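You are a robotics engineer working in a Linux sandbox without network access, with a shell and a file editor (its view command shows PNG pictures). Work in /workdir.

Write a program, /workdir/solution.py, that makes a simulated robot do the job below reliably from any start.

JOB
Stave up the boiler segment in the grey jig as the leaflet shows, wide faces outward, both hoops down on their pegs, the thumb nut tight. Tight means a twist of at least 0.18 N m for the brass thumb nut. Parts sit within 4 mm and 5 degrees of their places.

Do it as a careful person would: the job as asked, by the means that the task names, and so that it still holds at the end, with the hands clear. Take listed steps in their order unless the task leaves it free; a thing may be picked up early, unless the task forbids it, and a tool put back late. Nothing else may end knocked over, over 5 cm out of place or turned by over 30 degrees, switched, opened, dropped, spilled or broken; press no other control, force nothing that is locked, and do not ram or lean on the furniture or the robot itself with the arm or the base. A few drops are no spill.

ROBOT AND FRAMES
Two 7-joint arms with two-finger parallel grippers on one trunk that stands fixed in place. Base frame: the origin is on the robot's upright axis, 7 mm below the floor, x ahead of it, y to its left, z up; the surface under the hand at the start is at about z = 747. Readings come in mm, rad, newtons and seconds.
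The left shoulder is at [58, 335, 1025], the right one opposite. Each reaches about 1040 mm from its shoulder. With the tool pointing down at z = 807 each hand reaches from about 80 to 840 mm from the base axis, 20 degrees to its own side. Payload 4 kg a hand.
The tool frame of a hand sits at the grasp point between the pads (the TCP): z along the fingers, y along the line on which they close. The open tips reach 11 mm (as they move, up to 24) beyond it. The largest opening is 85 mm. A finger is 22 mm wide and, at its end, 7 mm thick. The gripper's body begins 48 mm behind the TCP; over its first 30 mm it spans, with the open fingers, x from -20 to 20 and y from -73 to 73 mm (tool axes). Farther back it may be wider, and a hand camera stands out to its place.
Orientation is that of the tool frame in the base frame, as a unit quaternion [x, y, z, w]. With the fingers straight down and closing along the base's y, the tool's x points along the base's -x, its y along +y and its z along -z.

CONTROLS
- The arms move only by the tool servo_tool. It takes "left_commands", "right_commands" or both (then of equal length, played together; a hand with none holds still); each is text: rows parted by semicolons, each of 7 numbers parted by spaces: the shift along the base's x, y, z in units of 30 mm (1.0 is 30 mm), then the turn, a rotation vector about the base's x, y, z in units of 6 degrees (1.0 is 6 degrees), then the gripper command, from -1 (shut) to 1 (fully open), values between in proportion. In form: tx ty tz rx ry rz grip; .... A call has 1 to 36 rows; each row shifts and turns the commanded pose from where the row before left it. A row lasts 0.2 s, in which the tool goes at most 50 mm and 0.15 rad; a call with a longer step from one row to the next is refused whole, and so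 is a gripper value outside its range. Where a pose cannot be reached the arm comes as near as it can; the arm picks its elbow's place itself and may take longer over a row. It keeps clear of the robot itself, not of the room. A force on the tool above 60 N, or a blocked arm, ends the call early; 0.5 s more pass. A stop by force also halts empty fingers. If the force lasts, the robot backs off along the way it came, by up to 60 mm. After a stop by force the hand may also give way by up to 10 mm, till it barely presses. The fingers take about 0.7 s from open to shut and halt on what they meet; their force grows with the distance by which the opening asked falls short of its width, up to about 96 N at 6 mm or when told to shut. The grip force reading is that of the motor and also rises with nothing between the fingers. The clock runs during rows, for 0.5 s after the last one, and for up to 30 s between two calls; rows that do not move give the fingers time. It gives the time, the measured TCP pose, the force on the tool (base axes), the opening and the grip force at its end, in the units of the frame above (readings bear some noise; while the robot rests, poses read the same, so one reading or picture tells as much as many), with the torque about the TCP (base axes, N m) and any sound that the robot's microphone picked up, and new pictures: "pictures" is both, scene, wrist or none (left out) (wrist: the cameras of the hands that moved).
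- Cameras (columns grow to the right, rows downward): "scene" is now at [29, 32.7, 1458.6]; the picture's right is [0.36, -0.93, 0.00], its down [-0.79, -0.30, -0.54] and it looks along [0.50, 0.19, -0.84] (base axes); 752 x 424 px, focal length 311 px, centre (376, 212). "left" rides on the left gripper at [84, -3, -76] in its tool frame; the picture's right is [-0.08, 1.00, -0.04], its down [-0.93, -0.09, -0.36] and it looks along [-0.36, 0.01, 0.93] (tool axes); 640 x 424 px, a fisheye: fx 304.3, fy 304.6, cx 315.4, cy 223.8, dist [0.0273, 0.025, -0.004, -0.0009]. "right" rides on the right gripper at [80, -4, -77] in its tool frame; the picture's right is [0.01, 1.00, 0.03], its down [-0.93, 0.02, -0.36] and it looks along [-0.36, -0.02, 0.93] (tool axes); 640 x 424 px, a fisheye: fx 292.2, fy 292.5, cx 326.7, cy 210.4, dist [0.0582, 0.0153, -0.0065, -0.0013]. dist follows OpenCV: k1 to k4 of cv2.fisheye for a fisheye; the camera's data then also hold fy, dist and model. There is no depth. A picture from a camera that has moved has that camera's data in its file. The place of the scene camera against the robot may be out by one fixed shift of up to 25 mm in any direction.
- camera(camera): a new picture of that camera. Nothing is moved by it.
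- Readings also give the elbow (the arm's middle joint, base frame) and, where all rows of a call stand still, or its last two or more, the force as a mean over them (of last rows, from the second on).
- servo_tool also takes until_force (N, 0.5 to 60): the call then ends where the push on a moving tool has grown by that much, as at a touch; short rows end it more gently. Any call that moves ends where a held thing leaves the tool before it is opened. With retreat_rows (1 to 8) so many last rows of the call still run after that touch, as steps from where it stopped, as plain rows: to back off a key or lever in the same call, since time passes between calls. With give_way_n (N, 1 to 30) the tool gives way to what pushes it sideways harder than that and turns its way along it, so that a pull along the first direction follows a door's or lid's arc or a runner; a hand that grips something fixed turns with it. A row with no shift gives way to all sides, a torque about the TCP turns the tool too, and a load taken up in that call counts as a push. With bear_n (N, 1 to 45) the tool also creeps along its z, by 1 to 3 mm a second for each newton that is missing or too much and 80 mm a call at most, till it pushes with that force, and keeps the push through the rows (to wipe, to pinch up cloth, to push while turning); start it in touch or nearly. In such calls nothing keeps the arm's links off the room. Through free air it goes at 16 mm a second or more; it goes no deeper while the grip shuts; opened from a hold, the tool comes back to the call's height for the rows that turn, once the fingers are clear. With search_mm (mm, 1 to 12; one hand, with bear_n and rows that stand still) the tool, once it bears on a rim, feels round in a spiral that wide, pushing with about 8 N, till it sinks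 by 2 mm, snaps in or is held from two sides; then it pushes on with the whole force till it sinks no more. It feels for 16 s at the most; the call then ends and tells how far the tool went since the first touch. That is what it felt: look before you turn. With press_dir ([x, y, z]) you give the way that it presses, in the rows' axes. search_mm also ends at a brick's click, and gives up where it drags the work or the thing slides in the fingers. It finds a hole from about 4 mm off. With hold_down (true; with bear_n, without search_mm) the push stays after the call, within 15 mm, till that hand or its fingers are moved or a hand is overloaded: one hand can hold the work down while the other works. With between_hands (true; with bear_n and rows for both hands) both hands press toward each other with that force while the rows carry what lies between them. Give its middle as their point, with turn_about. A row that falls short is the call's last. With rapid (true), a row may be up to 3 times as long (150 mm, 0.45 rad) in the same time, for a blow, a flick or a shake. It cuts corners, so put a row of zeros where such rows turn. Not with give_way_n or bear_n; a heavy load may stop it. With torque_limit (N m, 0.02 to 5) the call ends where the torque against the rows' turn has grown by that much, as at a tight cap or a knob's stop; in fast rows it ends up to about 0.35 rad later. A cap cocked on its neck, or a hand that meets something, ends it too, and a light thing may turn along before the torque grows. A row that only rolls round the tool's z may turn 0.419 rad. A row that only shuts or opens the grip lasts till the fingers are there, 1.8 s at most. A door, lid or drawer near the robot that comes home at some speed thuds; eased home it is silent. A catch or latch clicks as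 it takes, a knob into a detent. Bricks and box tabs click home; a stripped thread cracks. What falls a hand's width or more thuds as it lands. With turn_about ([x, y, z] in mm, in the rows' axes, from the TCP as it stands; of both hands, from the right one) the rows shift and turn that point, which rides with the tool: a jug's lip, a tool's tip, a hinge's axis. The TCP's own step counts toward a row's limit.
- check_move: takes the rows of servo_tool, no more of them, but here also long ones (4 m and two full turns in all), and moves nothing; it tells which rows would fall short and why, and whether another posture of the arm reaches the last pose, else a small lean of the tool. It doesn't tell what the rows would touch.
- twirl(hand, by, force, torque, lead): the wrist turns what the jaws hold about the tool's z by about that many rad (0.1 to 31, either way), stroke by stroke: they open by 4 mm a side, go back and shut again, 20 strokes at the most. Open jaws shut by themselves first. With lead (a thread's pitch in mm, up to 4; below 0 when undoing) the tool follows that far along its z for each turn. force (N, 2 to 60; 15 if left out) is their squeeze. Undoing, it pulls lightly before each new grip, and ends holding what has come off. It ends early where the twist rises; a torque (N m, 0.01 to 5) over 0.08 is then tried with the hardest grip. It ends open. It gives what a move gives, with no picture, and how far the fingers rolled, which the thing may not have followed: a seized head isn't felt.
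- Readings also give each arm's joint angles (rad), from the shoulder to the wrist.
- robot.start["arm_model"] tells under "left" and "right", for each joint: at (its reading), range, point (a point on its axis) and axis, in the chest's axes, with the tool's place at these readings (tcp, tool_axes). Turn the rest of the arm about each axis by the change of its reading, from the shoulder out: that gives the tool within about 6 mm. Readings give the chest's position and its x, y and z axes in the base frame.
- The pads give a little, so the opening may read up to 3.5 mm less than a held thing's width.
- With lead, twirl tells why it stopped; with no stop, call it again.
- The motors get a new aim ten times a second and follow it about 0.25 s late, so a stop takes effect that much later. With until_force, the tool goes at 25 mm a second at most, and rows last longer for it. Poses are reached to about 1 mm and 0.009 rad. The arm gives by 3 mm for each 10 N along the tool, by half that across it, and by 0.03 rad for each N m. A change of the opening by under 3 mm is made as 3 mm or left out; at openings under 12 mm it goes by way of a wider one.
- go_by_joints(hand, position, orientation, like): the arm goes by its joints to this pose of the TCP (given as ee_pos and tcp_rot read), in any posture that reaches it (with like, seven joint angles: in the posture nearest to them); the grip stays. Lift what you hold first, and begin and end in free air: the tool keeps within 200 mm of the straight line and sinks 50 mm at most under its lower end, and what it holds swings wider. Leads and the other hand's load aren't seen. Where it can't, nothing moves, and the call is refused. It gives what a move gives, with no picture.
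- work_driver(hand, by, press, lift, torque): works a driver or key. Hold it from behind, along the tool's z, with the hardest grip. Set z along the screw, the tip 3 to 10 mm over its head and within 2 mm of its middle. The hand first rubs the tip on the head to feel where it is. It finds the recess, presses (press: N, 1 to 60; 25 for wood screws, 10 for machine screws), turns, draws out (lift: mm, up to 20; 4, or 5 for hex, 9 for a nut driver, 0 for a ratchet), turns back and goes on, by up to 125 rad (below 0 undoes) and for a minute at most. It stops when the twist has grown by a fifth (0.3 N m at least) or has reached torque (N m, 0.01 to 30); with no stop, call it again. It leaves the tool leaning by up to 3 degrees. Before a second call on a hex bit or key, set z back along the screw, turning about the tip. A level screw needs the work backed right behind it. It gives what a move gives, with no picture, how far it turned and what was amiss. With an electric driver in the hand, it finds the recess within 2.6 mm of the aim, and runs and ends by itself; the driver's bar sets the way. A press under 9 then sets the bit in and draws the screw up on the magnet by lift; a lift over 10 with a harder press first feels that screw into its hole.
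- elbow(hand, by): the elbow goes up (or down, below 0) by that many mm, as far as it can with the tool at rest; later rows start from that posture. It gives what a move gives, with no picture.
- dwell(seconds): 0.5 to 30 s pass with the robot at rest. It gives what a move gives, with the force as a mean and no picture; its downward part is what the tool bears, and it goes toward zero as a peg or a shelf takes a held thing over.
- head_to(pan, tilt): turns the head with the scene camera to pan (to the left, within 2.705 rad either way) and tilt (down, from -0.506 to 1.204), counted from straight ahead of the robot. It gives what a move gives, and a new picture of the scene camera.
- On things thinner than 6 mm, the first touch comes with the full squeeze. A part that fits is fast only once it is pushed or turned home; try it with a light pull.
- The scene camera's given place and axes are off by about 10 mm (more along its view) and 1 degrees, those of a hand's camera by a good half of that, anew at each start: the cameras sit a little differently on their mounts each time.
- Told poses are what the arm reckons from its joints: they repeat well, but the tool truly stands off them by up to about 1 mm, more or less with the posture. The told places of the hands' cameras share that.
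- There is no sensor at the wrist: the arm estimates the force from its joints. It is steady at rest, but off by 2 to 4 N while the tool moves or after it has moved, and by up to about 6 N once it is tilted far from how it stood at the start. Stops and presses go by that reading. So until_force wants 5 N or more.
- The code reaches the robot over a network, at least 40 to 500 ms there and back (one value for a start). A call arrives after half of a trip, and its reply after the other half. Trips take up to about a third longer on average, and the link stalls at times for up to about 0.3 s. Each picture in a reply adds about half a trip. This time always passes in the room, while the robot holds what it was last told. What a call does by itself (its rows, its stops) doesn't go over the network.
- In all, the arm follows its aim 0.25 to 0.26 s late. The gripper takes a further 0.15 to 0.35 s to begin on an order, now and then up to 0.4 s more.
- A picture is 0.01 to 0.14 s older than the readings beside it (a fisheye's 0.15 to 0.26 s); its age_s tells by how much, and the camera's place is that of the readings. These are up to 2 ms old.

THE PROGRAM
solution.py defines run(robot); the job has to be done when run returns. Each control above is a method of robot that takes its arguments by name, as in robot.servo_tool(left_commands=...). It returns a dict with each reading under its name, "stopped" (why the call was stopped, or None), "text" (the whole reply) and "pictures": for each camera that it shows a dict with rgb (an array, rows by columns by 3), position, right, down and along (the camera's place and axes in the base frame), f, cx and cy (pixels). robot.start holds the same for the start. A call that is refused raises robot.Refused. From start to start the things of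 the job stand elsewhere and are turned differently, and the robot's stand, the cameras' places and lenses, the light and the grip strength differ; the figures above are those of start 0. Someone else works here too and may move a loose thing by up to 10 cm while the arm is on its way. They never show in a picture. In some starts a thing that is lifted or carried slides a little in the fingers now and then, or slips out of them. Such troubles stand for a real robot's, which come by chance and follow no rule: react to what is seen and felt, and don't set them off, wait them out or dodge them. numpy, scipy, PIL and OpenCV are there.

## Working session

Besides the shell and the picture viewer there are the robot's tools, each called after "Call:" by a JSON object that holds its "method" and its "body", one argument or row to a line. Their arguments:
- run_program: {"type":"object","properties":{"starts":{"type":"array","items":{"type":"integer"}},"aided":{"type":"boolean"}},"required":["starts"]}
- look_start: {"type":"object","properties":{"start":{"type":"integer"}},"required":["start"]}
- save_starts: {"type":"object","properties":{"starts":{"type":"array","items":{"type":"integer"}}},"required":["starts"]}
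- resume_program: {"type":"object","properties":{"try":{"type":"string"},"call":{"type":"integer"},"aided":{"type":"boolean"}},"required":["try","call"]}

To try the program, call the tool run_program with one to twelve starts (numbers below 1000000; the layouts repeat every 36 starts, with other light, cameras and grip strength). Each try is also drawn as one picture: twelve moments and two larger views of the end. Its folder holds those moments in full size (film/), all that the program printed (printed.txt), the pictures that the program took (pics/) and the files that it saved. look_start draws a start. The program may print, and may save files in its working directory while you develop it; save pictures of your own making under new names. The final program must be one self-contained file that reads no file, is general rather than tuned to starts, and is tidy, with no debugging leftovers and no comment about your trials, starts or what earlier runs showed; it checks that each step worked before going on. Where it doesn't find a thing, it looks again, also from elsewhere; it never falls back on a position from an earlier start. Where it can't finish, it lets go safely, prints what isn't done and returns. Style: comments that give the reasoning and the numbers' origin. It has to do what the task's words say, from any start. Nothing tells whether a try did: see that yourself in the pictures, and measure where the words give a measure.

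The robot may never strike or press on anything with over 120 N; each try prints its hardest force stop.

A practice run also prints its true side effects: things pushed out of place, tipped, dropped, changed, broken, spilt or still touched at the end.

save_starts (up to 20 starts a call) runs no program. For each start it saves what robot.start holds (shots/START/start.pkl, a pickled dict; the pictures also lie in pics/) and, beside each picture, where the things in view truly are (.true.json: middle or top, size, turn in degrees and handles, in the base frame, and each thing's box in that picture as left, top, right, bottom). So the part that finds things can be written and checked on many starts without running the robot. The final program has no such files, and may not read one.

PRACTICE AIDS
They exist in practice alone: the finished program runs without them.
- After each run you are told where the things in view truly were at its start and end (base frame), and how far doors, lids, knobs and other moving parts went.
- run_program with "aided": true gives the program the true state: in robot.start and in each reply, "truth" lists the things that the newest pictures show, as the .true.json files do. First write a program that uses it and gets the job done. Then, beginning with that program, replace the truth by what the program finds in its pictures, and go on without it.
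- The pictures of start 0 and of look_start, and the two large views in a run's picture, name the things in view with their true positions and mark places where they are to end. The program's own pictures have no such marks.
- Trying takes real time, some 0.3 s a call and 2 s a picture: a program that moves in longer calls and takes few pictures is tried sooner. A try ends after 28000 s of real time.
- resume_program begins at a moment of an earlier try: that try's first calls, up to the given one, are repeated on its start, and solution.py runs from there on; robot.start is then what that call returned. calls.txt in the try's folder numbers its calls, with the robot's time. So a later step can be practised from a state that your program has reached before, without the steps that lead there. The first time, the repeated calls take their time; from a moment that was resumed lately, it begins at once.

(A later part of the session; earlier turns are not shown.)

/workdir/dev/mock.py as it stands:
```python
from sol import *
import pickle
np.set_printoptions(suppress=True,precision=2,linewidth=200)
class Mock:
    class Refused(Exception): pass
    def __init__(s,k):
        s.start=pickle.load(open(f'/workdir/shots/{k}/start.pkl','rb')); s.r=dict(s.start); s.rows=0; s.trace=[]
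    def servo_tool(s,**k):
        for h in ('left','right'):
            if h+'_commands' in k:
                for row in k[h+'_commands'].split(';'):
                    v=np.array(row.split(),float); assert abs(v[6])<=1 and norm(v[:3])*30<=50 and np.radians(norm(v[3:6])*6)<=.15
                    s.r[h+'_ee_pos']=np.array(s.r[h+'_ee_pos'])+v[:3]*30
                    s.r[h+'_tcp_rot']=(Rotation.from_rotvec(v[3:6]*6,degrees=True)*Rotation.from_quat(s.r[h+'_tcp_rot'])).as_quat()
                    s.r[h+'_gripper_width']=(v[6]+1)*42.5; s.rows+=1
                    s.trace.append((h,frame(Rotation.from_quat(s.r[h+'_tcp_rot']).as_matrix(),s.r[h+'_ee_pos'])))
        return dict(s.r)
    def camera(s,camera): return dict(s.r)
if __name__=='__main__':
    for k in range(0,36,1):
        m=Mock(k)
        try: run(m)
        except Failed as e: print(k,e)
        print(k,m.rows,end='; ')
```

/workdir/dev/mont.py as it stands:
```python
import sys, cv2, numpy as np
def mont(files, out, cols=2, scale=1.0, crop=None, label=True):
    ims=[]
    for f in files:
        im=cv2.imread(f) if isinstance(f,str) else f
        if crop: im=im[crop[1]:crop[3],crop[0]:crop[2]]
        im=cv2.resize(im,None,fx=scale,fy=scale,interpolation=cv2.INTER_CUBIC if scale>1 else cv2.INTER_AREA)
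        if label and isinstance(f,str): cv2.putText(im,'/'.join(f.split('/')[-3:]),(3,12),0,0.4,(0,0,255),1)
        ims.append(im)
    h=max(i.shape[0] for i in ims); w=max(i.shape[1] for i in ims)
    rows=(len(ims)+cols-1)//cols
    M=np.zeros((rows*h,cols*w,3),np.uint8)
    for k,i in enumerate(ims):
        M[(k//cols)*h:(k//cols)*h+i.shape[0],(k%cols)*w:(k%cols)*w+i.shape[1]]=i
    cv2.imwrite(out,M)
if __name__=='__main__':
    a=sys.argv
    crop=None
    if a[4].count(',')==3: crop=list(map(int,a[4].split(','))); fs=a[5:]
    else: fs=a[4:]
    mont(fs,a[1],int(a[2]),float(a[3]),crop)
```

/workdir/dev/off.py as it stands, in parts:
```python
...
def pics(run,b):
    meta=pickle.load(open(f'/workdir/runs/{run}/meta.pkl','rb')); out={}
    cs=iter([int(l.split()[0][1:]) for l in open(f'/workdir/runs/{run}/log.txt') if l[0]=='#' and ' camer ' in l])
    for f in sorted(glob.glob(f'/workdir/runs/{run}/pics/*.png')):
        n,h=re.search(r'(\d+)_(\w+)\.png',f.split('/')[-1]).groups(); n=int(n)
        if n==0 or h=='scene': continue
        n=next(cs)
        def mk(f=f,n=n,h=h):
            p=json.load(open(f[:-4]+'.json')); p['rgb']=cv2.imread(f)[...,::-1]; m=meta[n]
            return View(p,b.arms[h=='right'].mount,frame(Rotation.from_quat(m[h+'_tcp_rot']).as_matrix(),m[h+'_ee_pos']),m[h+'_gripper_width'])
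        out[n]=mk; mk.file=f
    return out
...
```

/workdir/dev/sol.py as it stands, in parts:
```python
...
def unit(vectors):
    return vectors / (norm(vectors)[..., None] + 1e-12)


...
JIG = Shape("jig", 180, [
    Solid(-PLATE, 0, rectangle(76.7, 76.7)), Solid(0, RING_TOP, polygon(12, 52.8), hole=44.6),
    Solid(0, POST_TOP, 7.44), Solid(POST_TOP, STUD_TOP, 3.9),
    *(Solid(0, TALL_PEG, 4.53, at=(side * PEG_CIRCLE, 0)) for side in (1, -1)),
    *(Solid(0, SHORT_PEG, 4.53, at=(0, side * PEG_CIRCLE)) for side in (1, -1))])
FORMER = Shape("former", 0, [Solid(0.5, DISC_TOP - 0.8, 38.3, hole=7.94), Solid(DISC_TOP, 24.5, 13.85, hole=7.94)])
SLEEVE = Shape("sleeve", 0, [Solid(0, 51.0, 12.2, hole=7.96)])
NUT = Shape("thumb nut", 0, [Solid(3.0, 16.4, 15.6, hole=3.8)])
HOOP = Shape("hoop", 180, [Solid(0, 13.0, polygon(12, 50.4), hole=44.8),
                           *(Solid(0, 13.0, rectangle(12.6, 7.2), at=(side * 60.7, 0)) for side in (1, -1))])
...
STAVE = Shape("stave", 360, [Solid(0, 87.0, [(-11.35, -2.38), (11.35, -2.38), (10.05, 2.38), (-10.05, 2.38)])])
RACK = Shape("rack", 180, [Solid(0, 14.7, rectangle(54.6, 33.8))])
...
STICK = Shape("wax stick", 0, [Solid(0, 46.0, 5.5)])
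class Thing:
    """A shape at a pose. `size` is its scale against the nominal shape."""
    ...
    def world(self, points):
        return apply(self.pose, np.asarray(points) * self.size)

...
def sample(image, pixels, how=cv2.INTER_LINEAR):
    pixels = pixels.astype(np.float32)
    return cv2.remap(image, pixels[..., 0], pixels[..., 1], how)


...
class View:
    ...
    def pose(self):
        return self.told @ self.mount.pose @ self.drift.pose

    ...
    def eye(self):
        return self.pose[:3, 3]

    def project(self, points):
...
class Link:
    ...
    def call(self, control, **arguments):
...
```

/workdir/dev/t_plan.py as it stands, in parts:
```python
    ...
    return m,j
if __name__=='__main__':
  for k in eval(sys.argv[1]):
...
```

View /workdir/runs/013_start1/film.png

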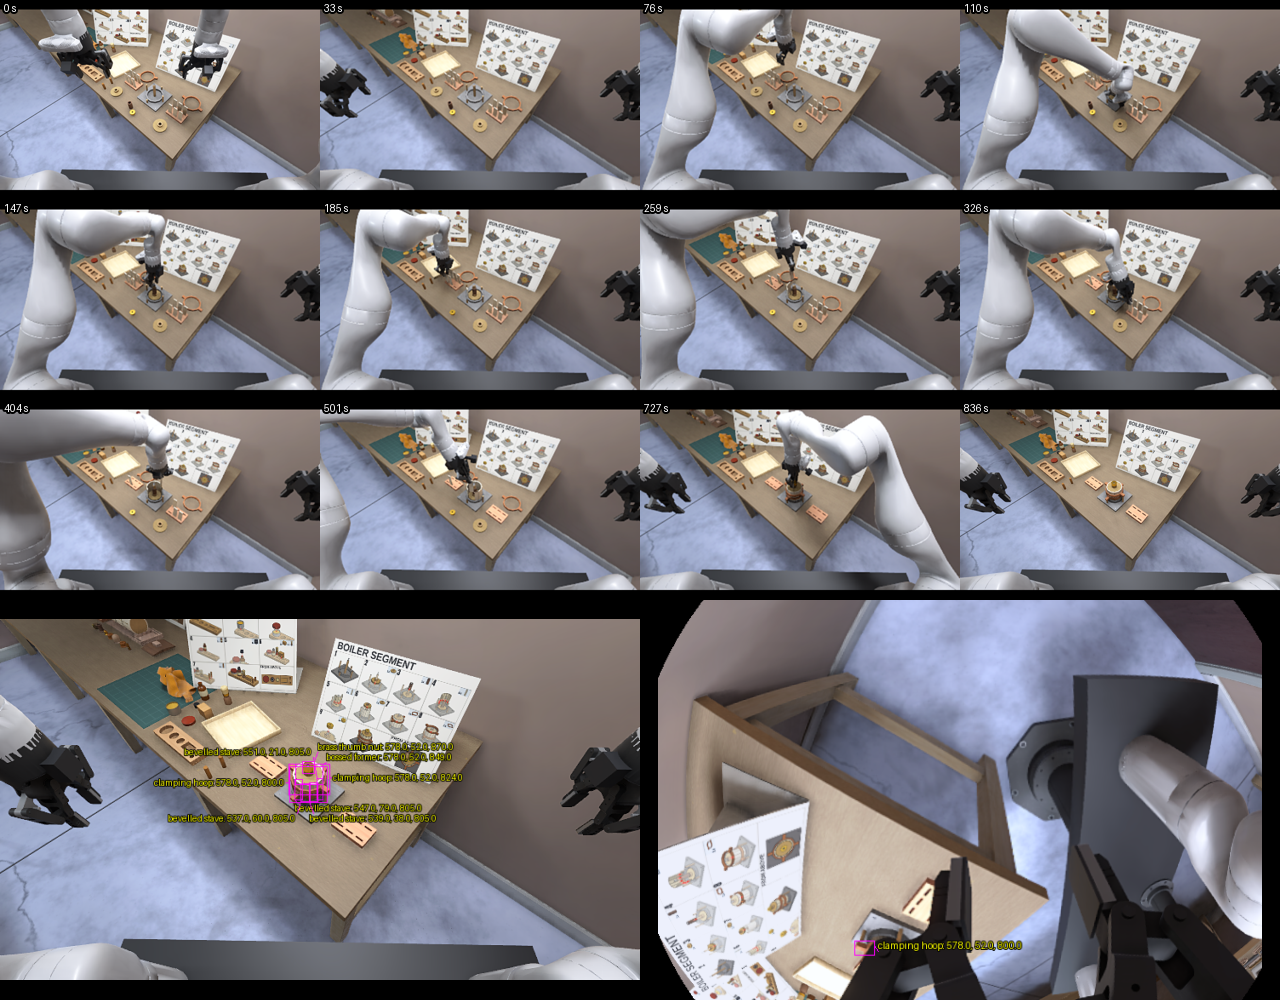

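```bash
cd /workdir; sed -n '/^#290 /,/^#327 /p' runs/013_start2/log.txt | sed 's/ j \[[^]]*\]//' | cut -c1-220; grep -n "reach" runs/013_start20/log.txt | cut -c1-400
```

```text
#290 481.3 l camer slide_on/view [608.2, 18.5, 903.1] F [0.0, 1.0, -0.8] w 41.6 0.0
  confirm former 0.71 [0.7, -0.0, 0.1, 0.0, 0.0, 0.0]
PICK hoop left 0.28 tilt 10 at [179. 109.   7.] to [ 0.  0. 42.]
#291 487.4 l servo pick/travel [466.9, -189.6, 797.5] F [1.6, 0.4, -0.8] w 31.5 0.1
#292 487.4 l camer pick/view [466.9, -189.6, 797.5] F [1.6, 0.4, -0.8] w 31.5 0.1
  confirm hoop 0.66 [-2.5, -0.8, -0.4, 0.0, 0.0, 0.1]
#293 488.6 l servo bring/pick [465.4, -190.6, 788.9] F [2.8, 0.4, 2.6] w 31.5 0.0
#294 490.6 l servo bring/pick [464.9, -190.2, 758.1] F [1.5, -0.2, 2.2] w 31.5 0.1
#295 492.1 l servo pick/grip [464.9, -190.2, 758.4] F [1.4, -0.1, 2.5] w 15.5 77.7
#296 493.4 l servo bring/pick [464.9, -190.3, 778.8] F [1.0, -1.2, -0.3] w 15.5 76.9
#297 497.1 l servo bring/travel [565.7, 73.4, 880.3] F [0.9, -0.2, 2.0] w 15.5 77.4
#298 497.1 l camer measure_load/view [565.7, 73.4, 880.3] F [0.9, -0.2, 2.0] w 15.5 77.4
  inhand hoop 0.73 0.66 [0.3, 0.6, 1.3, 0.0, -0.8, 0.0]
#299 498.2 l servo slide_on/carry [565.2, 73.2, 877.4] F [0.3, -0.7, 3.3] w 15.5 77.4
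     off [-0.2, 0.3, -0.1, -0.1, 0.2, 0.1]
#300 499.5 l servo slide_on/carry [565.8, 72.6, 865.2] F [2.0, -1.1, 2.7] w 15.5 77.9
     off [0.7, 0.4, -0.3, -0.1, 0.2, 0.1]
#301 501.4 l servo lower/carry [565.4, 72.4, 856.3] F [0.5, -0.4, -0.1] w 15.5 77.8 stopped in row 5 (left hand): touch
     off [0.8, 0.1, 58.4, 0.1, -0.3, 0.1]
#302 509.9 l servo slide_on/feel_in [563.7, 74.9, 826.8] F [0.6, 0.0, 2.2] w 15.5 77.6 the left tool went since the first touch: [-2.3, 2.3, -28.3] stopped in row 3 (left hand): it sank and bears again, or is held from t
#303 511.2 l servo lower/carry [563.9, 74.8, 826.9] F [-0.5, 1.5, 3.4] w 15.5 77.3 stopped in row 3 (left hand): touch
     off [1.1, -0.4, 39.4, -0.3, -8.7, -0.4]
#304 515.9 l servo slide_on/feel_in [563.1, 75.9, 816.4] F [1.2, 1.7, 2.5] w 15.5 78.8 the left tool went since the first touch: [-1.0, 1.0, -10.3] stopped in row 3 (left hand): it sank and bears again, or is held from t
#305 517.4 l servo lower/carry [564.0, 75.1, 816.7] F [1.1, 2.1, 1.5] w 15.5 78.2 stopped in row 4 (left hand): touch
     off [1.2, 0.0, 30.9, 0.4, -10.1, -0.5]
#306 523.4 l servo slide_on/feel_in [562.7, 77.2, 800.3] F [0.3, 0.1, 5.0] w 15.5 77.6 the left tool went since the first touch: [-2.0, 1.9, -15.7] stopped in row 3 (left hand): it sank and bears again, or is held from t
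#307 524.8 l servo release/grip [562.4, 77.3, 800.3] F [0.8, 0.3, 2.4] w 27.3 0.1
#308 526.9 l servo slide_on/release [562.7, 76.6, 864.2] F [1.8, 0.4, 0.0] w 27.3 0.0
#309 526.9 l camer slide_on/view [562.7, 76.6, 864.2] F [1.8, 0.4, 0.0] w 27.3 0.0
  confirm hoop 0.54 [0.6, -0.0, -0.2, 0.2, 0.0, 0.7]
PICK hoop left 0.64 tilt 20 at [-150.  114.    7.] to [ 0.  0. 70.]
#310 530.2 l servo pick/travel [750.8, 78.1, 800.2] F [2.3, 0.8, 1.3] w 31.3 0.1
#311 530.2 l camer pick/view [750.8, 78.1, 800.2] F [2.3, 0.8, 1.3] w 31.3 0.1
  confirm hoop 0.84 [0.2, 0.5, -0.4, 0.0, 0.0, -0.2]
#312 531.4 l servo bring/pick [751.5, 77.3, 789.7] F [0.1, 1.9, 0.9] w 31.3 0.1
#313 533.3 l servo bring/pick [751.3, 78.0, 760.0] F [0.5, 0.9, 0.8] w 31.3 0.0
#314 534.9 l servo pick/grip [751.2, 77.8, 759.8] F [0.6, 0.8, 1.1] w 15.5 77.4
#315 536.2 l servo bring/pick [750.8, 77.8, 779.7] F [1.1, -0.1, 1.2] w 15.5 78.1
#316 540.7 l servo bring/travel [550.9, -25.7, 881.7] F [1.5, -0.4, 1.5] w 15.5 77.4
#317 540.7 l camer measure_load/view [550.9, -25.7, 881.7] F [1.5, -0.4, 1.5] w 15.5 77.4
  inhand hoop 0.71 0.64 [1.5, 0.5, 0.3, -0.1, -0.5, 0.0]
#318 541.9 l servo slide_on/carry [550.1, -27.0, 878.3] F [1.6, 0.1, 1.8] w 15.5 77.5
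     off [-0.4, 0.7, -0.3, 0.2, -0.1, 0.2]
#319 543.2 l servo slide_on/carry [551.3, -26.7, 867.2] F [-0.2, -0.7, 0.4] w 15.5 77.7
     off [0.6, -0.6, 0.2, -0.3, 0.2, -0.2]
#320 545.8 l servo lower/carry [551.4, -27.6, 838.7] F [2.4, 0.7, 2.6] w 15.5 77.7 stopped in row 10 (left hand): touch
     off [0.6, -0.8, 12.4, 0.0, -0.6, 0.1]
#321 552.1 l servo slide_on/feel_in [549.1, -27.6, 830.8] F [1.9, -0.1, 2.5] w 15.5 77.8 the left tool went since the first touch: [-2.1, -0.3, -7.9] stopped in row 3 (left hand): it sank and bears again, or is held from
#322 553.3 l servo lower/carry [551.2, -27.9, 832.3] F [-1.2, 0.3, 8.1] w 15.5 78.3
     off [0.4, -1.0, 6.6, -0.1, -1.0, 0.1]
#323 570.2 l servo slide_on/feel_in [549.6, -25.8, 830.8] F [-4.0, 0.3, 9.0] w 15.5 77.7 the left tool went since the first touch: [-1.6, 1.9, -1.4]
#324 571.1 l servo lower/carry [549.6, -25.8, 830.8] F [-3.0, 0.3, 8.2] w 15.5 77.8
     off [-0.4, -0.5, 2.7, -0.5, 0.8, -1.4]
#325 572.8 l servo release/grip [549.4, -25.9, 830.9] F [0.7, 0.8, -0.2] w 27.3 0.1
#326 574.5 l servo slide_on/release [551.2, -23.6, 869.9] F [1.0, -0.4, -1.0] w 27.3 0.1
#327 574.5 l camer slide_on/view [551.2, -23.6, 869.9] F [1.0, -0.4, -1.0] w 27.3 0.1
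5:#5 15.3 l servo survey/travel [566.6, 130.8, 1011.7] F [0.4, -0.2, 0.4] w 85.1 0.0 j [1.0, 1.3, 2.2, 1.3, -1.4, 2.0, -3.1] left hand out of reach, approached as far as the arm can: row 2 (row 2: joint 6, 7 at its end (1 is at the shoulder); short by 11.0 mm and 0.105 rad)
7:#7 16.4 l servo survey/travel [566.5, 132.1, 1011.5] F [0.5, -0.2, 0.5] w 85.1 0.0 j [1.0, 1.3, 2.2, 1.3, -1.4, 2.0, -3.1] left hand out of reach, approached as far as the arm can: row 1 (row 1: joint 6, 7 at its end (1 is at the shoulder); short by 5.0 mm and 0.122 rad)
9:#9 17.5 l servo survey/travel [565.6, 131.8, 1011.6] F [0.4, -0.5, 0.5] w 85.1 0.0 j [1.0, 1.3, 2.2, 1.4, -1.4, 2.0, -3.1] left hand out of reach, approached as far as the arm can: row 1 (row 1: joint 6, 7 at its end (1 is at the shoulder); short by 3.0 mm and 0.122 rad)
11:#11 18.7 l servo survey/travel [565.6, 132.7, 1010.5] F [0.4, -1.1, 0.5] w 85.1 0.1 j [1.0, 1.3, 2.2, 1.4, -1.4, 2.0, -3.1] left hand out of reach, approached as far as the arm can: row 1 (row 1: joint 6, 7 at its end (1 is at the shoulder); short by 3.0 mm and 0.122 rad)
14:#14 20.7 l servo travel/park [563.6, 135.2, 1010.7] F [0.3, -1.4, 0.3] w 85.1 0.1 j [1.0, 1.3, 2.2, 1.4, -1.4, 2.0, -3.1] left hand out of reach, approached as far as the arm can: row 1 (row 1: joint 6, 7 at its end (1 is at the shoulder); short by 9.0 mm and 0.122 rad)
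17:#17 25.3 l servo travel/park [562.3, 139.6, 1010.6] F [-0.4, 4.0, 0.7] w 84.8 0.0 j [1.0, 1.3, 2.2, 1.4, -1.4, 2.0, -3.1] left hand out of reach, approached as far as the arm can: row 1 (row 1: joint 6, 7 at its end (1 is at the shoulder); short by 9.0 mm and 0.122 rad)
18:#18 26.9 r servo survey/travel [556.6, 51.9, 991.6] F [6.9, -34.2, 12.9] w 85.1 0.6 j [0.6, 0.5, -0.0, 1.4, -0.1, 0.8, -1.3] right hand out of reach, approached as far as the arm can: row 4 (row 4: the arm would meet the other arm; short by 13.0 mm and 0.122 rad)
20:#20 28.0 l servo travel/park [561.1, 157.0, 1004.7] F [-6.9, 33.2, -11.6] w 81.2 0.0 j [1.0, 1.3, 2.2, 1.4, -1.4, 2.0, -3.0] left hand out of reach, approached as far as the arm can: row 1 (row 1: joint 6, 7 at its end (1 is at the shoulder); short by 9.0 mm and 0.122 rad)
21:#21 29.1 r servo survey/travel [558.3, 51.9, 992.1] F [9.7, -32.7, 16.5] w 85.1 0.6 j [0.6, 0.6, -0.1, 1.4, -0.1, 0.9, -1.2] right hand out of reach, approached as far as the arm can: row 2 (row 2: the arm would meet the other arm; short by 1.0 mm and 0.122 rad)
25:#25 36.9 r servo survey/travel [581.4, 67.1, 970.8] F [9.8, -18.0, 3.4] w 85.1 0.4 j [0.3, 0.7, -0.6, 1.2, 0.4, 1.0, 1.4] right hand out of reach, approached as far as the arm can: row 22 (row 22: the arm would meet the other arm; short by 7.0 mm and 0.122 rad)
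29:#29 44.7 r servo look_at/travel [429.0, -23.2, 944.9] F [-1.2, -0.8, 1.0] w 85.1 0.1 j [0.1, 0.5, -0.7, 1.7, 0.2, 0.8, 1.2] right hand out of reach, approached as far as the arm can: row 5 (row 5: the arm would meet the other arm; short by 6.0 mm and 0.017 rad)
32:#32 52.4 l servo look_at/travel [584.2, 133.1, 999.2] F [-0.2, -1.4, 1.1] w 85.1 0.1 j [1.0, 1.3, 2.2, 1.3, -1.5, 2.1, -3.1] left hand out of reach, approached as far as the arm can: row 1 (row 1: joint 6, 7 at its end (1 is at the shoulder); short by 11.0 mm and 0.017 rad)
34:#34 53.5 l servo look_at/travel [584.2, 133.1, 999.2] F [-0.2, -1.6, 1.2] w 85.1 0.1 j [1.0, 1.3, 2.2, 1.3, -1.5, 2.1, -3.1] left hand out of reach, approached as far as the arm can: row 1 (row 1: joint 6, 7 at its end (1 is at the shoulder); short by 21.0 mm and 0.122 rad)
59:#50 84.1 l servo pick/travel [601.9, 150.0, 879.2] F [-0.9, 0.0, 1.3] w 40.3 0.1 j [1.2, 1.5, 1.9, 1.8, -1.6, 1.4, -3.1] left hand out of reach, approached as far as the arm can: row 4 (row 4: joint 7 at its end (1 is at the shoulder); short by 10.0 mm and 0.122 rad)
63:#52 86.0 l servo look_at/travel [602.4, 151.1, 879.7] F [-1.0, 0.3, 1.5] w 84.8 0.0 j [1.2, 1.5, 1.9, 1.8, -1.5, 1.4, -3.1] left hand out of reach, approached as far as the arm can: row 2 (row 2: joint 7 at its end (1 is at the shoulder); short by 18.0 mm and 0.122 rad)
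65:#54 87.2 l servo look_at/travel [602.3, 151.9, 879.4] F [-1.4, 0.4, 1.9] w 84.8 0.1 j [1.2, 1.4, 1.9, 1.8, -1.5, 1.4, -3.1] left hand out of reach, approached as far as the arm can: row 1 (row 1: joint 7 at its end (1 is at the shoulder); short by 19.0 mm and 0.122 rad)
67:#56 88.3 l servo look_at/travel [603.2, 153.2, 879.6] F [-1.2, -0.2, 1.7] w 84.8 0.1 j [1.2, 1.5, 1.9, 1.8, -1.6, 1.4, -3.1] left hand out of reach, approached as far as the arm can: row 1 (row 1: joint 7 at its end (1 is at the shoulder); short by 19.0 mm and 0.122 rad)
69:#58 89.5 l servo look_at/travel [603.1, 154.2, 879.7] F [-0.8, 0.0, 1.0] w 84.8 0.1 j [1.2, 1.5, 1.9, 1.8, -1.6, 1.4, -3.1] left hand out of reach, approached as far as the arm can: row 1 (row 1: joint 7 at its end (1 is at the shoulder); short by 19.0 mm and 0.122 rad)
```

```bash
cd /workdir/dev; cat > show.py <<'E'
"""show.py out run:call[,call..] ... [-r radius] [-z height] [-s size] [-c cols] [-p x,y]: crops of hand pictures around the jig"""
from off import *
def opt(k,d):
    if k in sys.argv:
        i=sys.argv.index(k); v=sys.argv[i+1]; del sys.argv[i:i+2]; return eval(v)
    return d
SH={s.name:s for s in (JIG,FORMER,SLEEVE,NUT,HOOP,STAVE,RACK,STICK)}
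def restore(run,n,cls=None):
    k=int(run.split('start')[1]); b=(cls or Job)(Mock(k%36)); S=pickle.load(open(f'/workdir/runs/{run}/states.pkl','rb'))
    s=S[max([m for m in S if m<=n] or [min(S)])]
    b.things=[Thing(SH[a],p,z) for a,p,z,f in s['things']]; b.jig=b.things[0]; b.fitted=[t for t,r in zip(b.things,s['things']) if r[3]]
    for a,m,l in zip(b.arms,s['mounts'],s['loads']):
        a.mount.pose=m
        if l: a.load,a.held=Thing(SH[l[0]],np.eye(4),b.size),l[1]
    meta=pickle.load(open(f'/workdir/runs/{run}/meta.pkl','rb'))
    for m in sorted(meta):
        if m<=n: b.link.reply={**b.link.reply,**meta[m]}; b.link.robot.r.update(meta[m])
    for a in b.arms: a.aim=a.tool
    return b
def crop(v,c,r,size,label=''):
    """a pinhole crop, upright"""
    z=unit(c-v.eye); up=Z if abs(z[2])<.97 else -v.pose[:3,1]; x=unit(np.cross(z,up)); y=np.cross(z,x); g=np.linspace(-r,r,size)
    P=c+g[None,:,None]*x+g[:,None,None]*y
    im=np.ascontiguousarray(sample(v.rgb,v.project(P),cv2.INTER_CUBIC)[...,::-1]); cv2.putText(im,label,(4,14),0,.5,(0,255,255)); return im
def sheet(ims,cols,out):
    ims=ims+[ims[0]*0]*(-len(ims)%cols); cv2.imwrite(out,np.vstack([np.hstack(ims[i:i+cols]) for i in range(0,len(ims),cols)]))
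if __name__=='__main__':
    r,z,size,cols,p=opt('-r',85),opt('-z',60),opt('-s',400),opt('-c',4),opt('-p',(0,0)); ims=[]
    for a in sys.argv[2:]:
        run,ns=a.split(':'); run=run.replace('_','_start')
        for n in map(int,ns.split(',')):
            b=restore(run,n); P=pics(run,b); n=min(P,key=lambda m:abs(m-n))
            ims.append(crop(P[n](),b.jig.world((*p,z)),r,size,f'{run} {n}'))
    sheet(ims,min(cols,len(ims)),sys.argv[1])
E
python3 show.py /tmp/a.png 013_2:290,298,309,327 013_5:290,298,309,335 013_1:290,298,305,319
```

```text
(no output)
```

View /tmp/a.png

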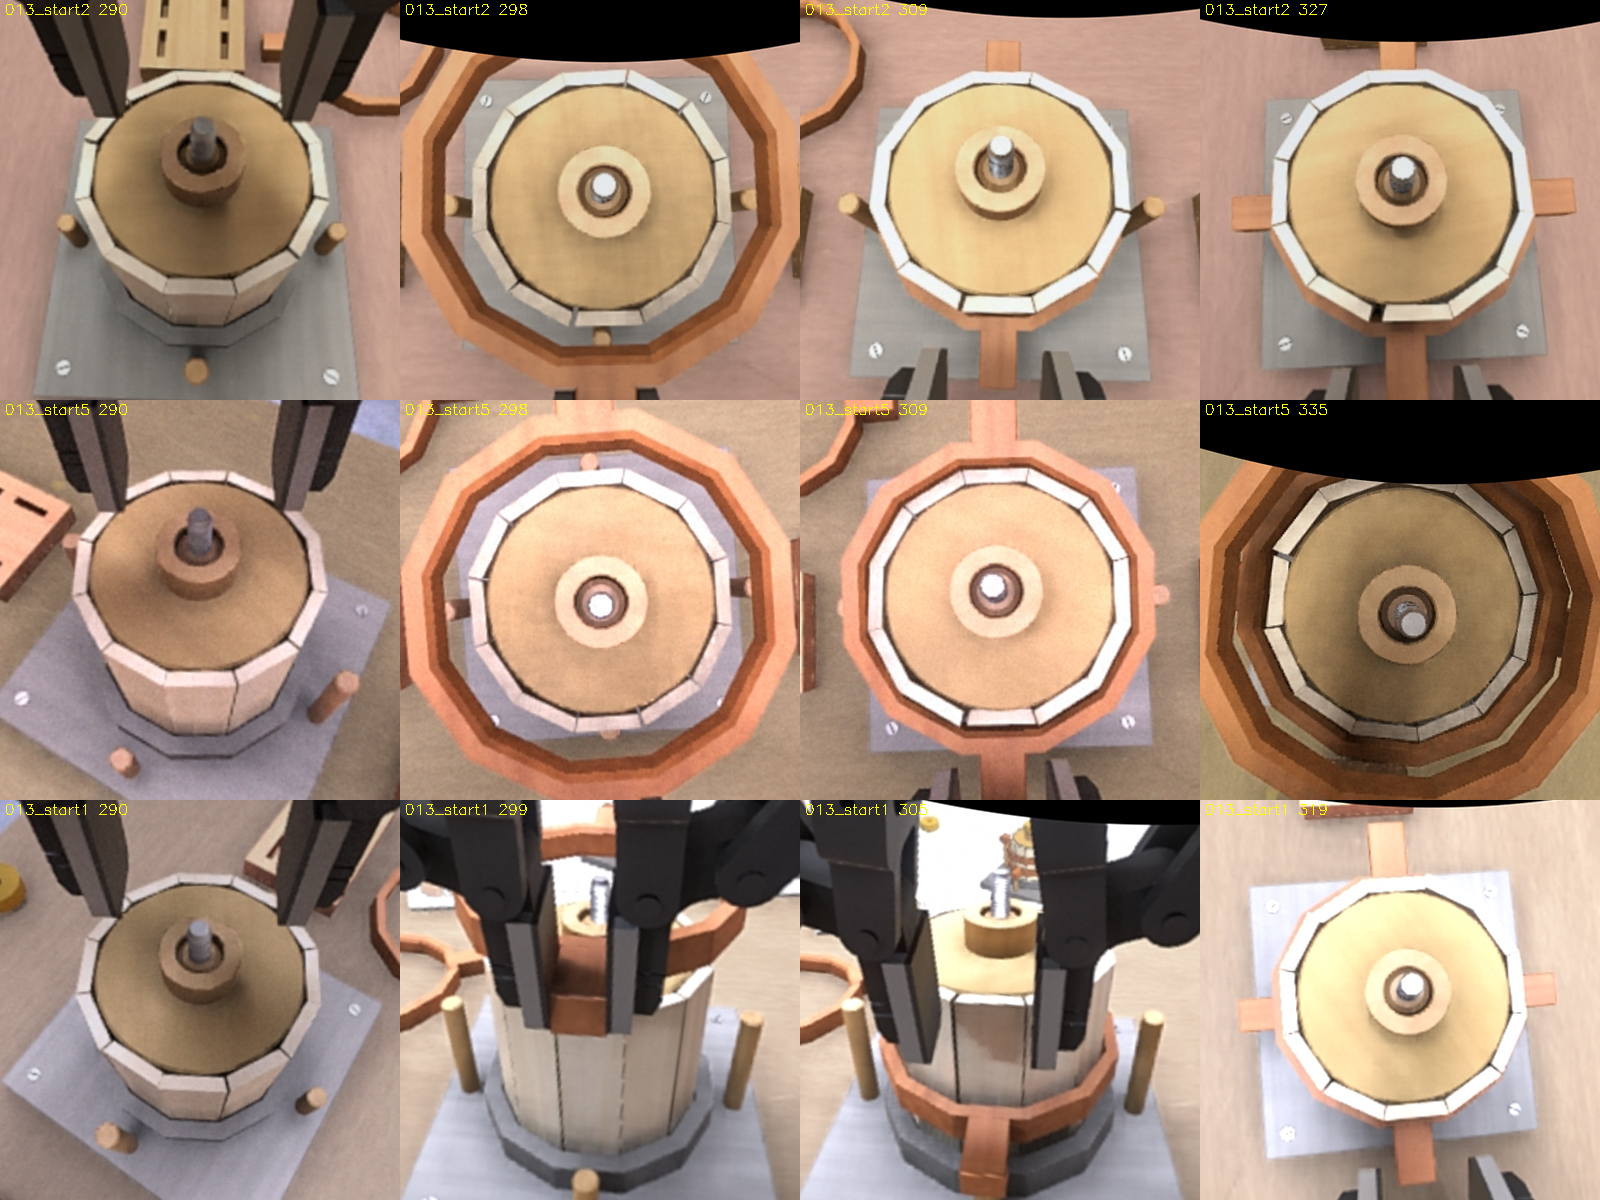

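```bash
cd /workdir; sed -n '/^#299 /,/^#304 /p;/^#314 /,/^#318 /p' runs/013_start1/log.txt | sed 's/ j \[[^]]*\]//' | cut -c1-200; python3 - <<'E'
import pickle
m=pickle.load(open('/workdir/runs/013_start1/meta.pkl','rb'))
for n in (299,300,301,302,303,315,316,317): print(n,{k[6:]:v for k,v in m[n].items() if 'moment' in k or 'contact' in k})
E
ls /tmp/*.png | head -50; ls /workdir
```

```text
#299 600.7 r camer measure_load/view [526.2, 95.6, 891.6] F [0.2, 0.6, -1.4] w 15.1 35.7
  inhand hoop 0.85 0.72 [-0.3, 0.3, 0.4, -0.1, -0.1, -0.2]
#300 602.6 r servo slide_on/carry [525.9, 96.8, 888.6] F [-0.6, -0.4, -1.1] w 15.1 35.5
     off [0.4, 0.1, -0.1, 0.1, -0.3, -0.2]
#301 604.1 r servo slide_on/carry [525.6, 96.2, 875.8] F [-1.1, -0.3, -0.4] w 15.1 35.9
     off [0.3, 0.2, -0.9, 0.1, -0.3, 0.4]
#302 608.5 r servo lower/carry [526.3, 96.4, 815.4] F [-0.6, -0.7, 5.3] w 15.1 35.8
     off [-0.4, 0.0, 4.4, -0.1, 0.4, -0.1]
#303 610.5 r servo release/grip [526.2, 96.2, 815.4] F [0.1, 0.2, -1.0] w 26.9 0.0
#304 612.7 r servo slide_on/release [526.0, 96.2, 871.1] F [-0.9, -1.3, -1.2] w 26.9 0.0
#314 631.1 r servo slide_on/carry [532.1, -1.3, 890.0] F [-0.3, -0.4, 0.3] w 15.1 35.5
     off [-0.2, -0.0, -0.3, -0.2, -0.3, -0.2]
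#315 632.6 r servo slide_on/carry [532.6, -1.7, 877.7] F [-1.2, 1.0, 0.9] w 15.1 35.1
     off [-0.3, 0.7, -0.2, 0.2, 0.1, -0.1]
#316 635.6 r servo lower/carry [532.0, -1.3, 843.4] F [-1.7, -1.7, 8.1] w 15.1 36.2
     off [-0.4, -0.1, 4.5, 0.1, 0.5, -0.0]
#317 637.6 r servo release/grip [532.6, -1.3, 843.1] F [-0.5, 0.4, 0.0] w 26.9 0.1
#318 639.7 r servo slide_on/release [532.2, -1.3, 884.7] F [-1.4, -0.2, 0.1] w 26.9 0.0
299 {'contact_force': [0.2, 0.6, -1.4], 'moment': [-0.1, 0.08, 0.05]}
300 {'contact_force': [-0.6, -0.4, -1.1], 'moment': [-0.1, -0.07, 0.13]}
301 {'contact_force': [-1.1, -0.3, -0.4], 'moment': [0.07, -0.03, 0.33]}
302 {'contact_force': [-0.6, -0.7, 5.3], 'moment': [-0.34, -0.06, 0.08]}
303 {'contact_force': [0.1, 0.2, -1.0], 'moment': [-0.24, 0.04, 0.25]}
315 {'contact_force': [-1.2, 1.0, 0.9], 'moment': [-0.26, -0.17, 0.01]}
316 {'contact_force': [-1.7, -1.7, 8.1], 'moment': [0.0, -0.03, 0.3]}
317 {'contact_force': [-0.5, 0.4, 0.0], 'moment': [-0.02, -0.05, 0.1]}
/tmp/a.png
/tmp/b.png
/tmp/c.png
dev
pics
runs
shots
solution.py
src
start0
```

```bash
cd /workdir/dev; ls ../runs/00[3-8]_start3/pics | tr '\n' ' ' | cut -c1-1200; python3 mont.py /tmp/a.png 6 0.4 $(ls ../runs/003_start3/pics/*.png | head -30)
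```

```text
../runs/003_start3/pics: 000_left.json 000_left.png 000_right.json 000_right.png 000_scene.json 000_scene.png 002_left.json 002_left.png 003_left.json 003_left.png 005_left.json 005_left.png 006_left.json 006_left.png 007_left.json 007_left.png 009_left.json 009_left.png 010_left.json 010_left.png 011_left.json 011_left.png 013_left.json 013_left.png 014_left.json 014_left.png 017_left.json 017_left.png 018_left.json 018_left.png 020_left.json 020_left.png 021_left.json 021_left.png  ../runs/004_start3/pics: 000_left.json 000_left.png 000_right.json 000_right.png 000_scene.json 000_scene.png 002_left.json 002_left.png 003_left.json 003_left.png 006_left.json 006_left.png 008_left.json 008_left.png 009_left.json 009_left.png 010_left.json 010_left.png 012_left.json 012_left.png 013_left.json 013_left.png 014_left.json 014_left.png 016_left.json 016_left.png 017_left.json 017_left.png 019_left.json 019_left.png 020_left.json 020_left.png 022_left.json 022_left.png 023_left.json 023_left.png 026_left.json 026_left.png 027_left.json 027_left.png 029_left.json 029_left.png 030_left.json 030_left.png 031_left.json 031_left.png 033_left.json 033_left.png 035_left.json 035_left.png 037_lef
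```

View /tmp/a.png

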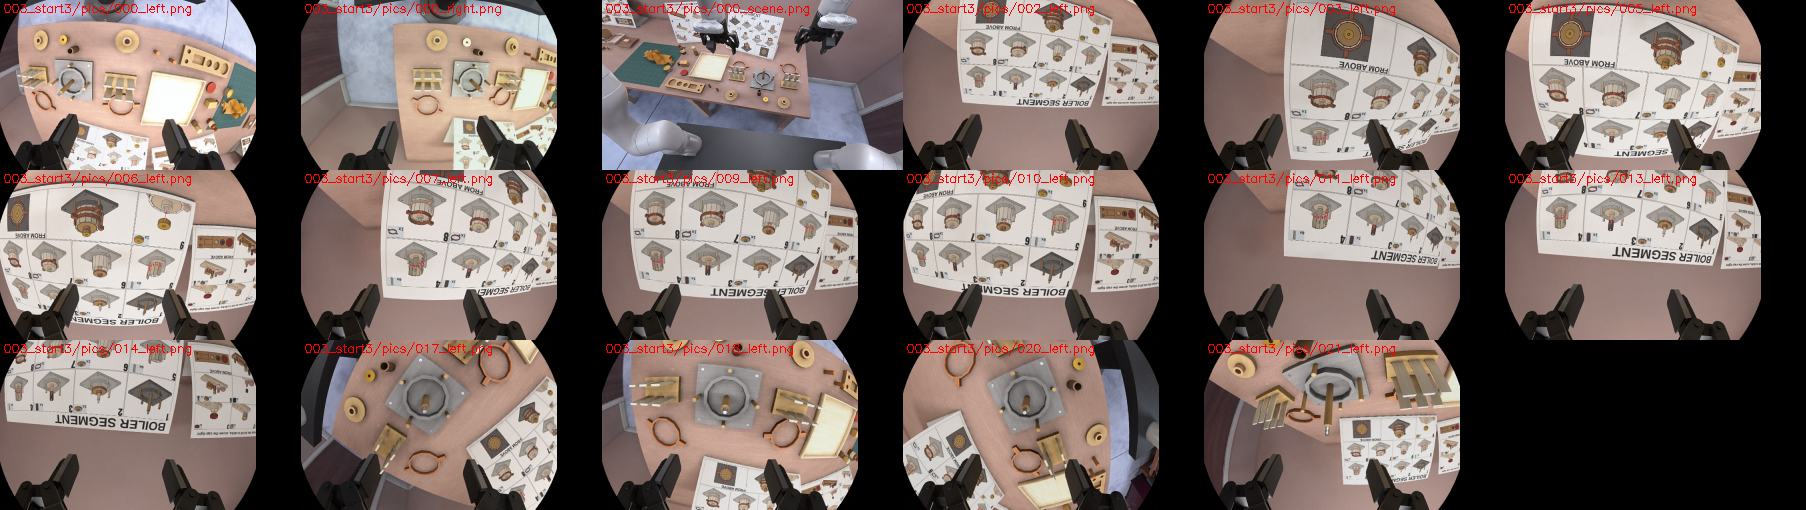

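```bash
cd /workdir; python3 -c "
import cv2
a=cv2.imread('runs/003_start3/pics/005_left.png')[::-1,::-1][130:424,120:600]
cv2.imwrite('/tmp/a.png',cv2.resize(a,None,fx=2.6,fy=2.6,interpolation=cv2.INTER_CUBIC))"
python3 - <<'E'
import pickle,numpy as np
np.set_printoptions(suppress=True,precision=2,linewidth=200)
for k in range(36):
    s=pickle.load(open(f'/workdir/shots/{k}/start.pkl','rb'))
    print(k,*[np.array(s[h+'_joint angles']).round(1).tolist() for h in ('left','right')],*[np.array(s[h+'_elbow']).round().astype(int)[1:] for h in ('left','right')])
print([j['range'] for j in s['arm_model']['left']['joints']] if 'joints' in s['arm_model']['left'] else s['arm_model']['left'])
E
```

```text
0 [-0.4, 0.5, -1.1, 1.4, 0.4, 1.5, 2.5] [0.1, 0.3, -0.5, 1.3, 0.1, 1.6, 2.6] [ 421 1397] [-320 1428]
1 [-0.3, 0.1, -0.7, 1.5, 0.1, 1.5, 2.8] [0.0, 0.4, -0.7, 1.4, 0.2, 1.4, 2.4] [ 350 1443] [-332 1419]
2 [-0.0, 0.2, -0.5, 1.3, 0.1, 1.6, 2.6] [0.6, 0.2, -0.1, 1.3, 0.0, 1.6, 2.5] [ 337 1434] [-300 1440]
3 [-0.4, 0.4, -1.1, 1.6, 0.3, 1.4, 2.4] [-0.4, 0.4, -1.2, 1.4, 0.4, 1.6, 2.4] [ 395 1419] [-396 1415]
4 [0.1, 0.4, -0.6, 1.4, 0.2, 1.4, 2.5] [2.2, -0.4, 1.5, 1.5, 0.4, 1.7, 2.4] [ 319 1419] [-451 1413]
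5 [-0.1, 0.2, -0.6, 1.4, 0.1, 1.5, 2.6] [0.3, 0.4, -0.4, 1.3, 0.1, 1.5, 2.5] [ 347 1436] [-295 1419]
6 [-0.6, 0.1, 0.1, 1.5, -0.0, 1.6, -2.4] [-0.7, 0.6, -1.4, 1.4, 0.5, 1.6, 2.5] [ 354 1444] [-478 1386]
7 [0.1, 0.2, -0.4, 1.3, 0.1, 1.7, 2.7] [0.6, 0.1, -0.0, 1.4, 0.0, 1.6, 2.5] [ 332 1438] [-298 1441]
8 [-0.9, 0.3, -1.5, 1.5, 0.3, 1.6, 2.5] [0.1, 0.4, -0.5, 1.5, 0.2, 1.3, 2.5] [ 435 1425] [-321 1420]
9 [-0.0, 0.2, -0.5, 1.4, 0.1, 1.5, 2.6] [0.0, 0.3, -0.6, 1.5, 0.2, 1.4, 2.5] [ 338 1436] [-334 1422]
10 [-0.7, 0.5, -1.4, 1.4, 0.5, 1.6, 2.5] [0.1, 0.4, -0.6, 1.4, 0.2, 1.4, 2.4] [ 476 1388] [-314 1416]
11 [2.1, -0.8, 1.3, 1.7, 0.7, 1.6, 2.3] [0.7, 0.3, -0.0, 1.2, 0.0, 1.7, 2.4] [ 562 1337] [-263 1431]
12 [2.3, -0.5, 1.4, 1.6, 0.5, 1.6, 2.2] [0.1, 0.3, -0.5, 1.3, 0.1, 1.6, 2.5] [ 475 1392] [-321 1427]
13 [0.1, 0.2, -0.3, 1.5, 0.1, 1.5, 2.7] [-0.2, 0.2, -0.7, 1.4, 0.1, 1.6, 2.6] [ 329 1439] [-354 1436]
14 [-0.2, 0.5, -0.8, 1.3, 0.4, 1.4, 2.5] [-0.5, 0.3, -1.1, 1.5, 0.3, 1.5, 2.5] [ 373 1394] [-399 1424]
15 [-0.0, 0.2, -0.4, 1.3, 0.1, 1.6, 2.7] [-0.3, 0.3, -1.0, 1.5, 0.3, 1.4, 2.5] [ 336 1439] [-377 1424]
16 [0.2, 0.3, -0.5, 1.3, 0.2, 1.6, 2.5] [-0.9, 0.6, -1.6, 1.5, 0.6, 1.7, 2.4] [ 314 1422] [-525 1369]
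17 [2.3, -0.7, 1.5, 1.6, 0.7, 1.6, 2.3] [0.7, 0.3, -0.0, 1.2, 0.0, 1.7, 2.4] [ 526 1351] [-262 1431]
18 [0.5, 0.4, -0.2, 1.0, 0.1, 1.7, 2.5] [-0.7, 0.6, -1.4, 1.4, 0.6, 1.7, 2.5] [ 257 1409] [-483 1384]
19 [-0.1, 0.3, -0.6, 1.3, 0.2, 1.6, 2.6] [-0.2, 0.3, -0.8, 1.4, 0.2, 1.5, 2.5] [ 343 1433] [-359 1427]
20 [0.3, 0.3, 0.8, 1.5, -0.2, 1.5, -2.7] [0.6, 0.3, -0.1, 1.4, 0.0, 1.4, 2.4] [ 298 1429] [-268 1430]
21 [-0.6, 0.6, -1.3, 1.4, 0.6, 1.6, 2.4] [-0.0, 0.3, -0.6, 1.5, 0.2, 1.4, 2.6] [ 458 1381] [-337 1430]
22 [2.2, -0.7, 1.1, 1.6, 0.6, 1.8, 2.1] [0.3, 0.4, -0.4, 1.3, 0.1, 1.4, 2.5] [ 531 1361] [-287 1414]
23 [0.1, 0.4, -0.6, 1.4, 0.2, 1.4, 2.4] [0.7, 0.5, 1.2, 1.4, -0.5, 1.6, -2.7] [ 328 1418] [-202 1391]
24 [2.2, -0.8, 1.2, 1.6, 0.8, 1.8, 2.3] [0.4, 0.4, -0.3, 1.3, 0.1, 1.4, 2.5] [ 562 1324] [-279 1415]
25 [-0.0, 0.3, -0.7, 1.3, 0.2, 1.6, 2.5] [-0.1, 0.3, -0.7, 1.3, 0.2, 1.6, 2.5] [ 338 1424] [-343 1426]
26 [1.0, 0.3, 1.4, 1.5, -0.3, 1.6, -2.8] [0.2, 0.3, -0.4, 1.2, 0.1, 1.6, 2.5] [ 219 1423] [-305 1423]
27 [0.3, 0.1, -0.4, 1.4, 0.0, 1.6, 2.5] [-0.3, 0.2, -0.7, 1.4, 0.1, 1.6, 2.7] [ 327 1444] [-354 1441]
28 [0.0, 0.3, -0.5, 1.3, 0.1, 1.6, 2.6] [0.1, 0.3, -0.6, 1.3, 0.2, 1.6, 2.5] [ 335 1433] [-321 1422]
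29 [0.3, 0.3, 0.6, 1.5, -0.2, 1.4, -2.8] [0.7, 0.3, -0.0, 1.3, -0.0, 1.6, 2.4] [ 300 1425] [-258 1430]
30 [-0.3, 0.4, -1.1, 1.5, 0.3, 1.4, 2.4] [-0.3, 0.4, -1.1, 1.5, 0.4, 1.5, 2.4] [ 387 1415] [-391 1416]
31 [0.1, 0.3, -0.6, 1.3, 0.2, 1.6, 2.5] [-0.4, 0.3, -1.1, 1.5, 0.3, 1.5, 2.5] [ 328 1428] [-389 1425]
32 [-0.5, 0.4, -1.1, 1.4, 0.4, 1.5, 2.6] [-0.3, 0.5, -0.9, 1.4, 0.3, 1.5, 2.6] [ 421 1408] [-395 1405]
33 [-0.2, 0.2, 0.5, 1.6, -0.1, 1.4, -2.4] [0.9, 0.4, -0.0, 1.3, 0.0, 1.4, 2.3] [ 358 1434] [-194 1404]
34 [-0.0, 0.3, -0.6, 1.4, 0.2, 1.5, 2.5] [-0.2, 0.2, -0.7, 1.5, 0.1, 1.5, 2.6] [ 337 1429] [-356 1437]
35 [-0.3, 0.2, -0.8, 1.4, 0.1, 1.6, 2.7] [-0.1, 0.3, -0.7, 1.5, 0.2, 1.4, 2.5] [ 358 1439] [-349 1429]
{'at': [-0.29845, 0.18309, -0.76637, 1.39783, 0.12723, 1.61076, 2.68798], 'range': [[-3.05433, 3.05433], [-2.19911, 2.19911], [-3.05433, 3.05433], [0.03491, 2.53073], [-3.05433, 3.05433], [-2.04204, 2.04204], [-3.05433, 3.05433]], 'point': [[60.0, 330.0, -128.4], [58.4, 335.1, 0.0], [93.1, 352.5, 206.9], [126.9, 358.1, 414.5], [311.3, 261.0, 423.7], [406.3, 214.4, 427.9], [406.3, 214.3, 260.5]], 'axis': [[0.0, 0.0, -1.0], [-0.2941, 0.9558, 0.0], [0.1739, 0.0535, 0.9833], [0.44, 0.8891, -0.1262], [0.8978, -0.4386, 0.0401], [0.4389, 0.8985, 0.0007], [0.0003, 0.0006, -1.0]], 'slides': [False, False, False, False, False, False, False], 'tcp': [406.3, 214.4, 118.4], 'tool_axes': [[-1.0, 0.0007, -0.0003], [0.0007, 1.0, 0.0006], [0.0003, 0.0006, -1.0]]}
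```

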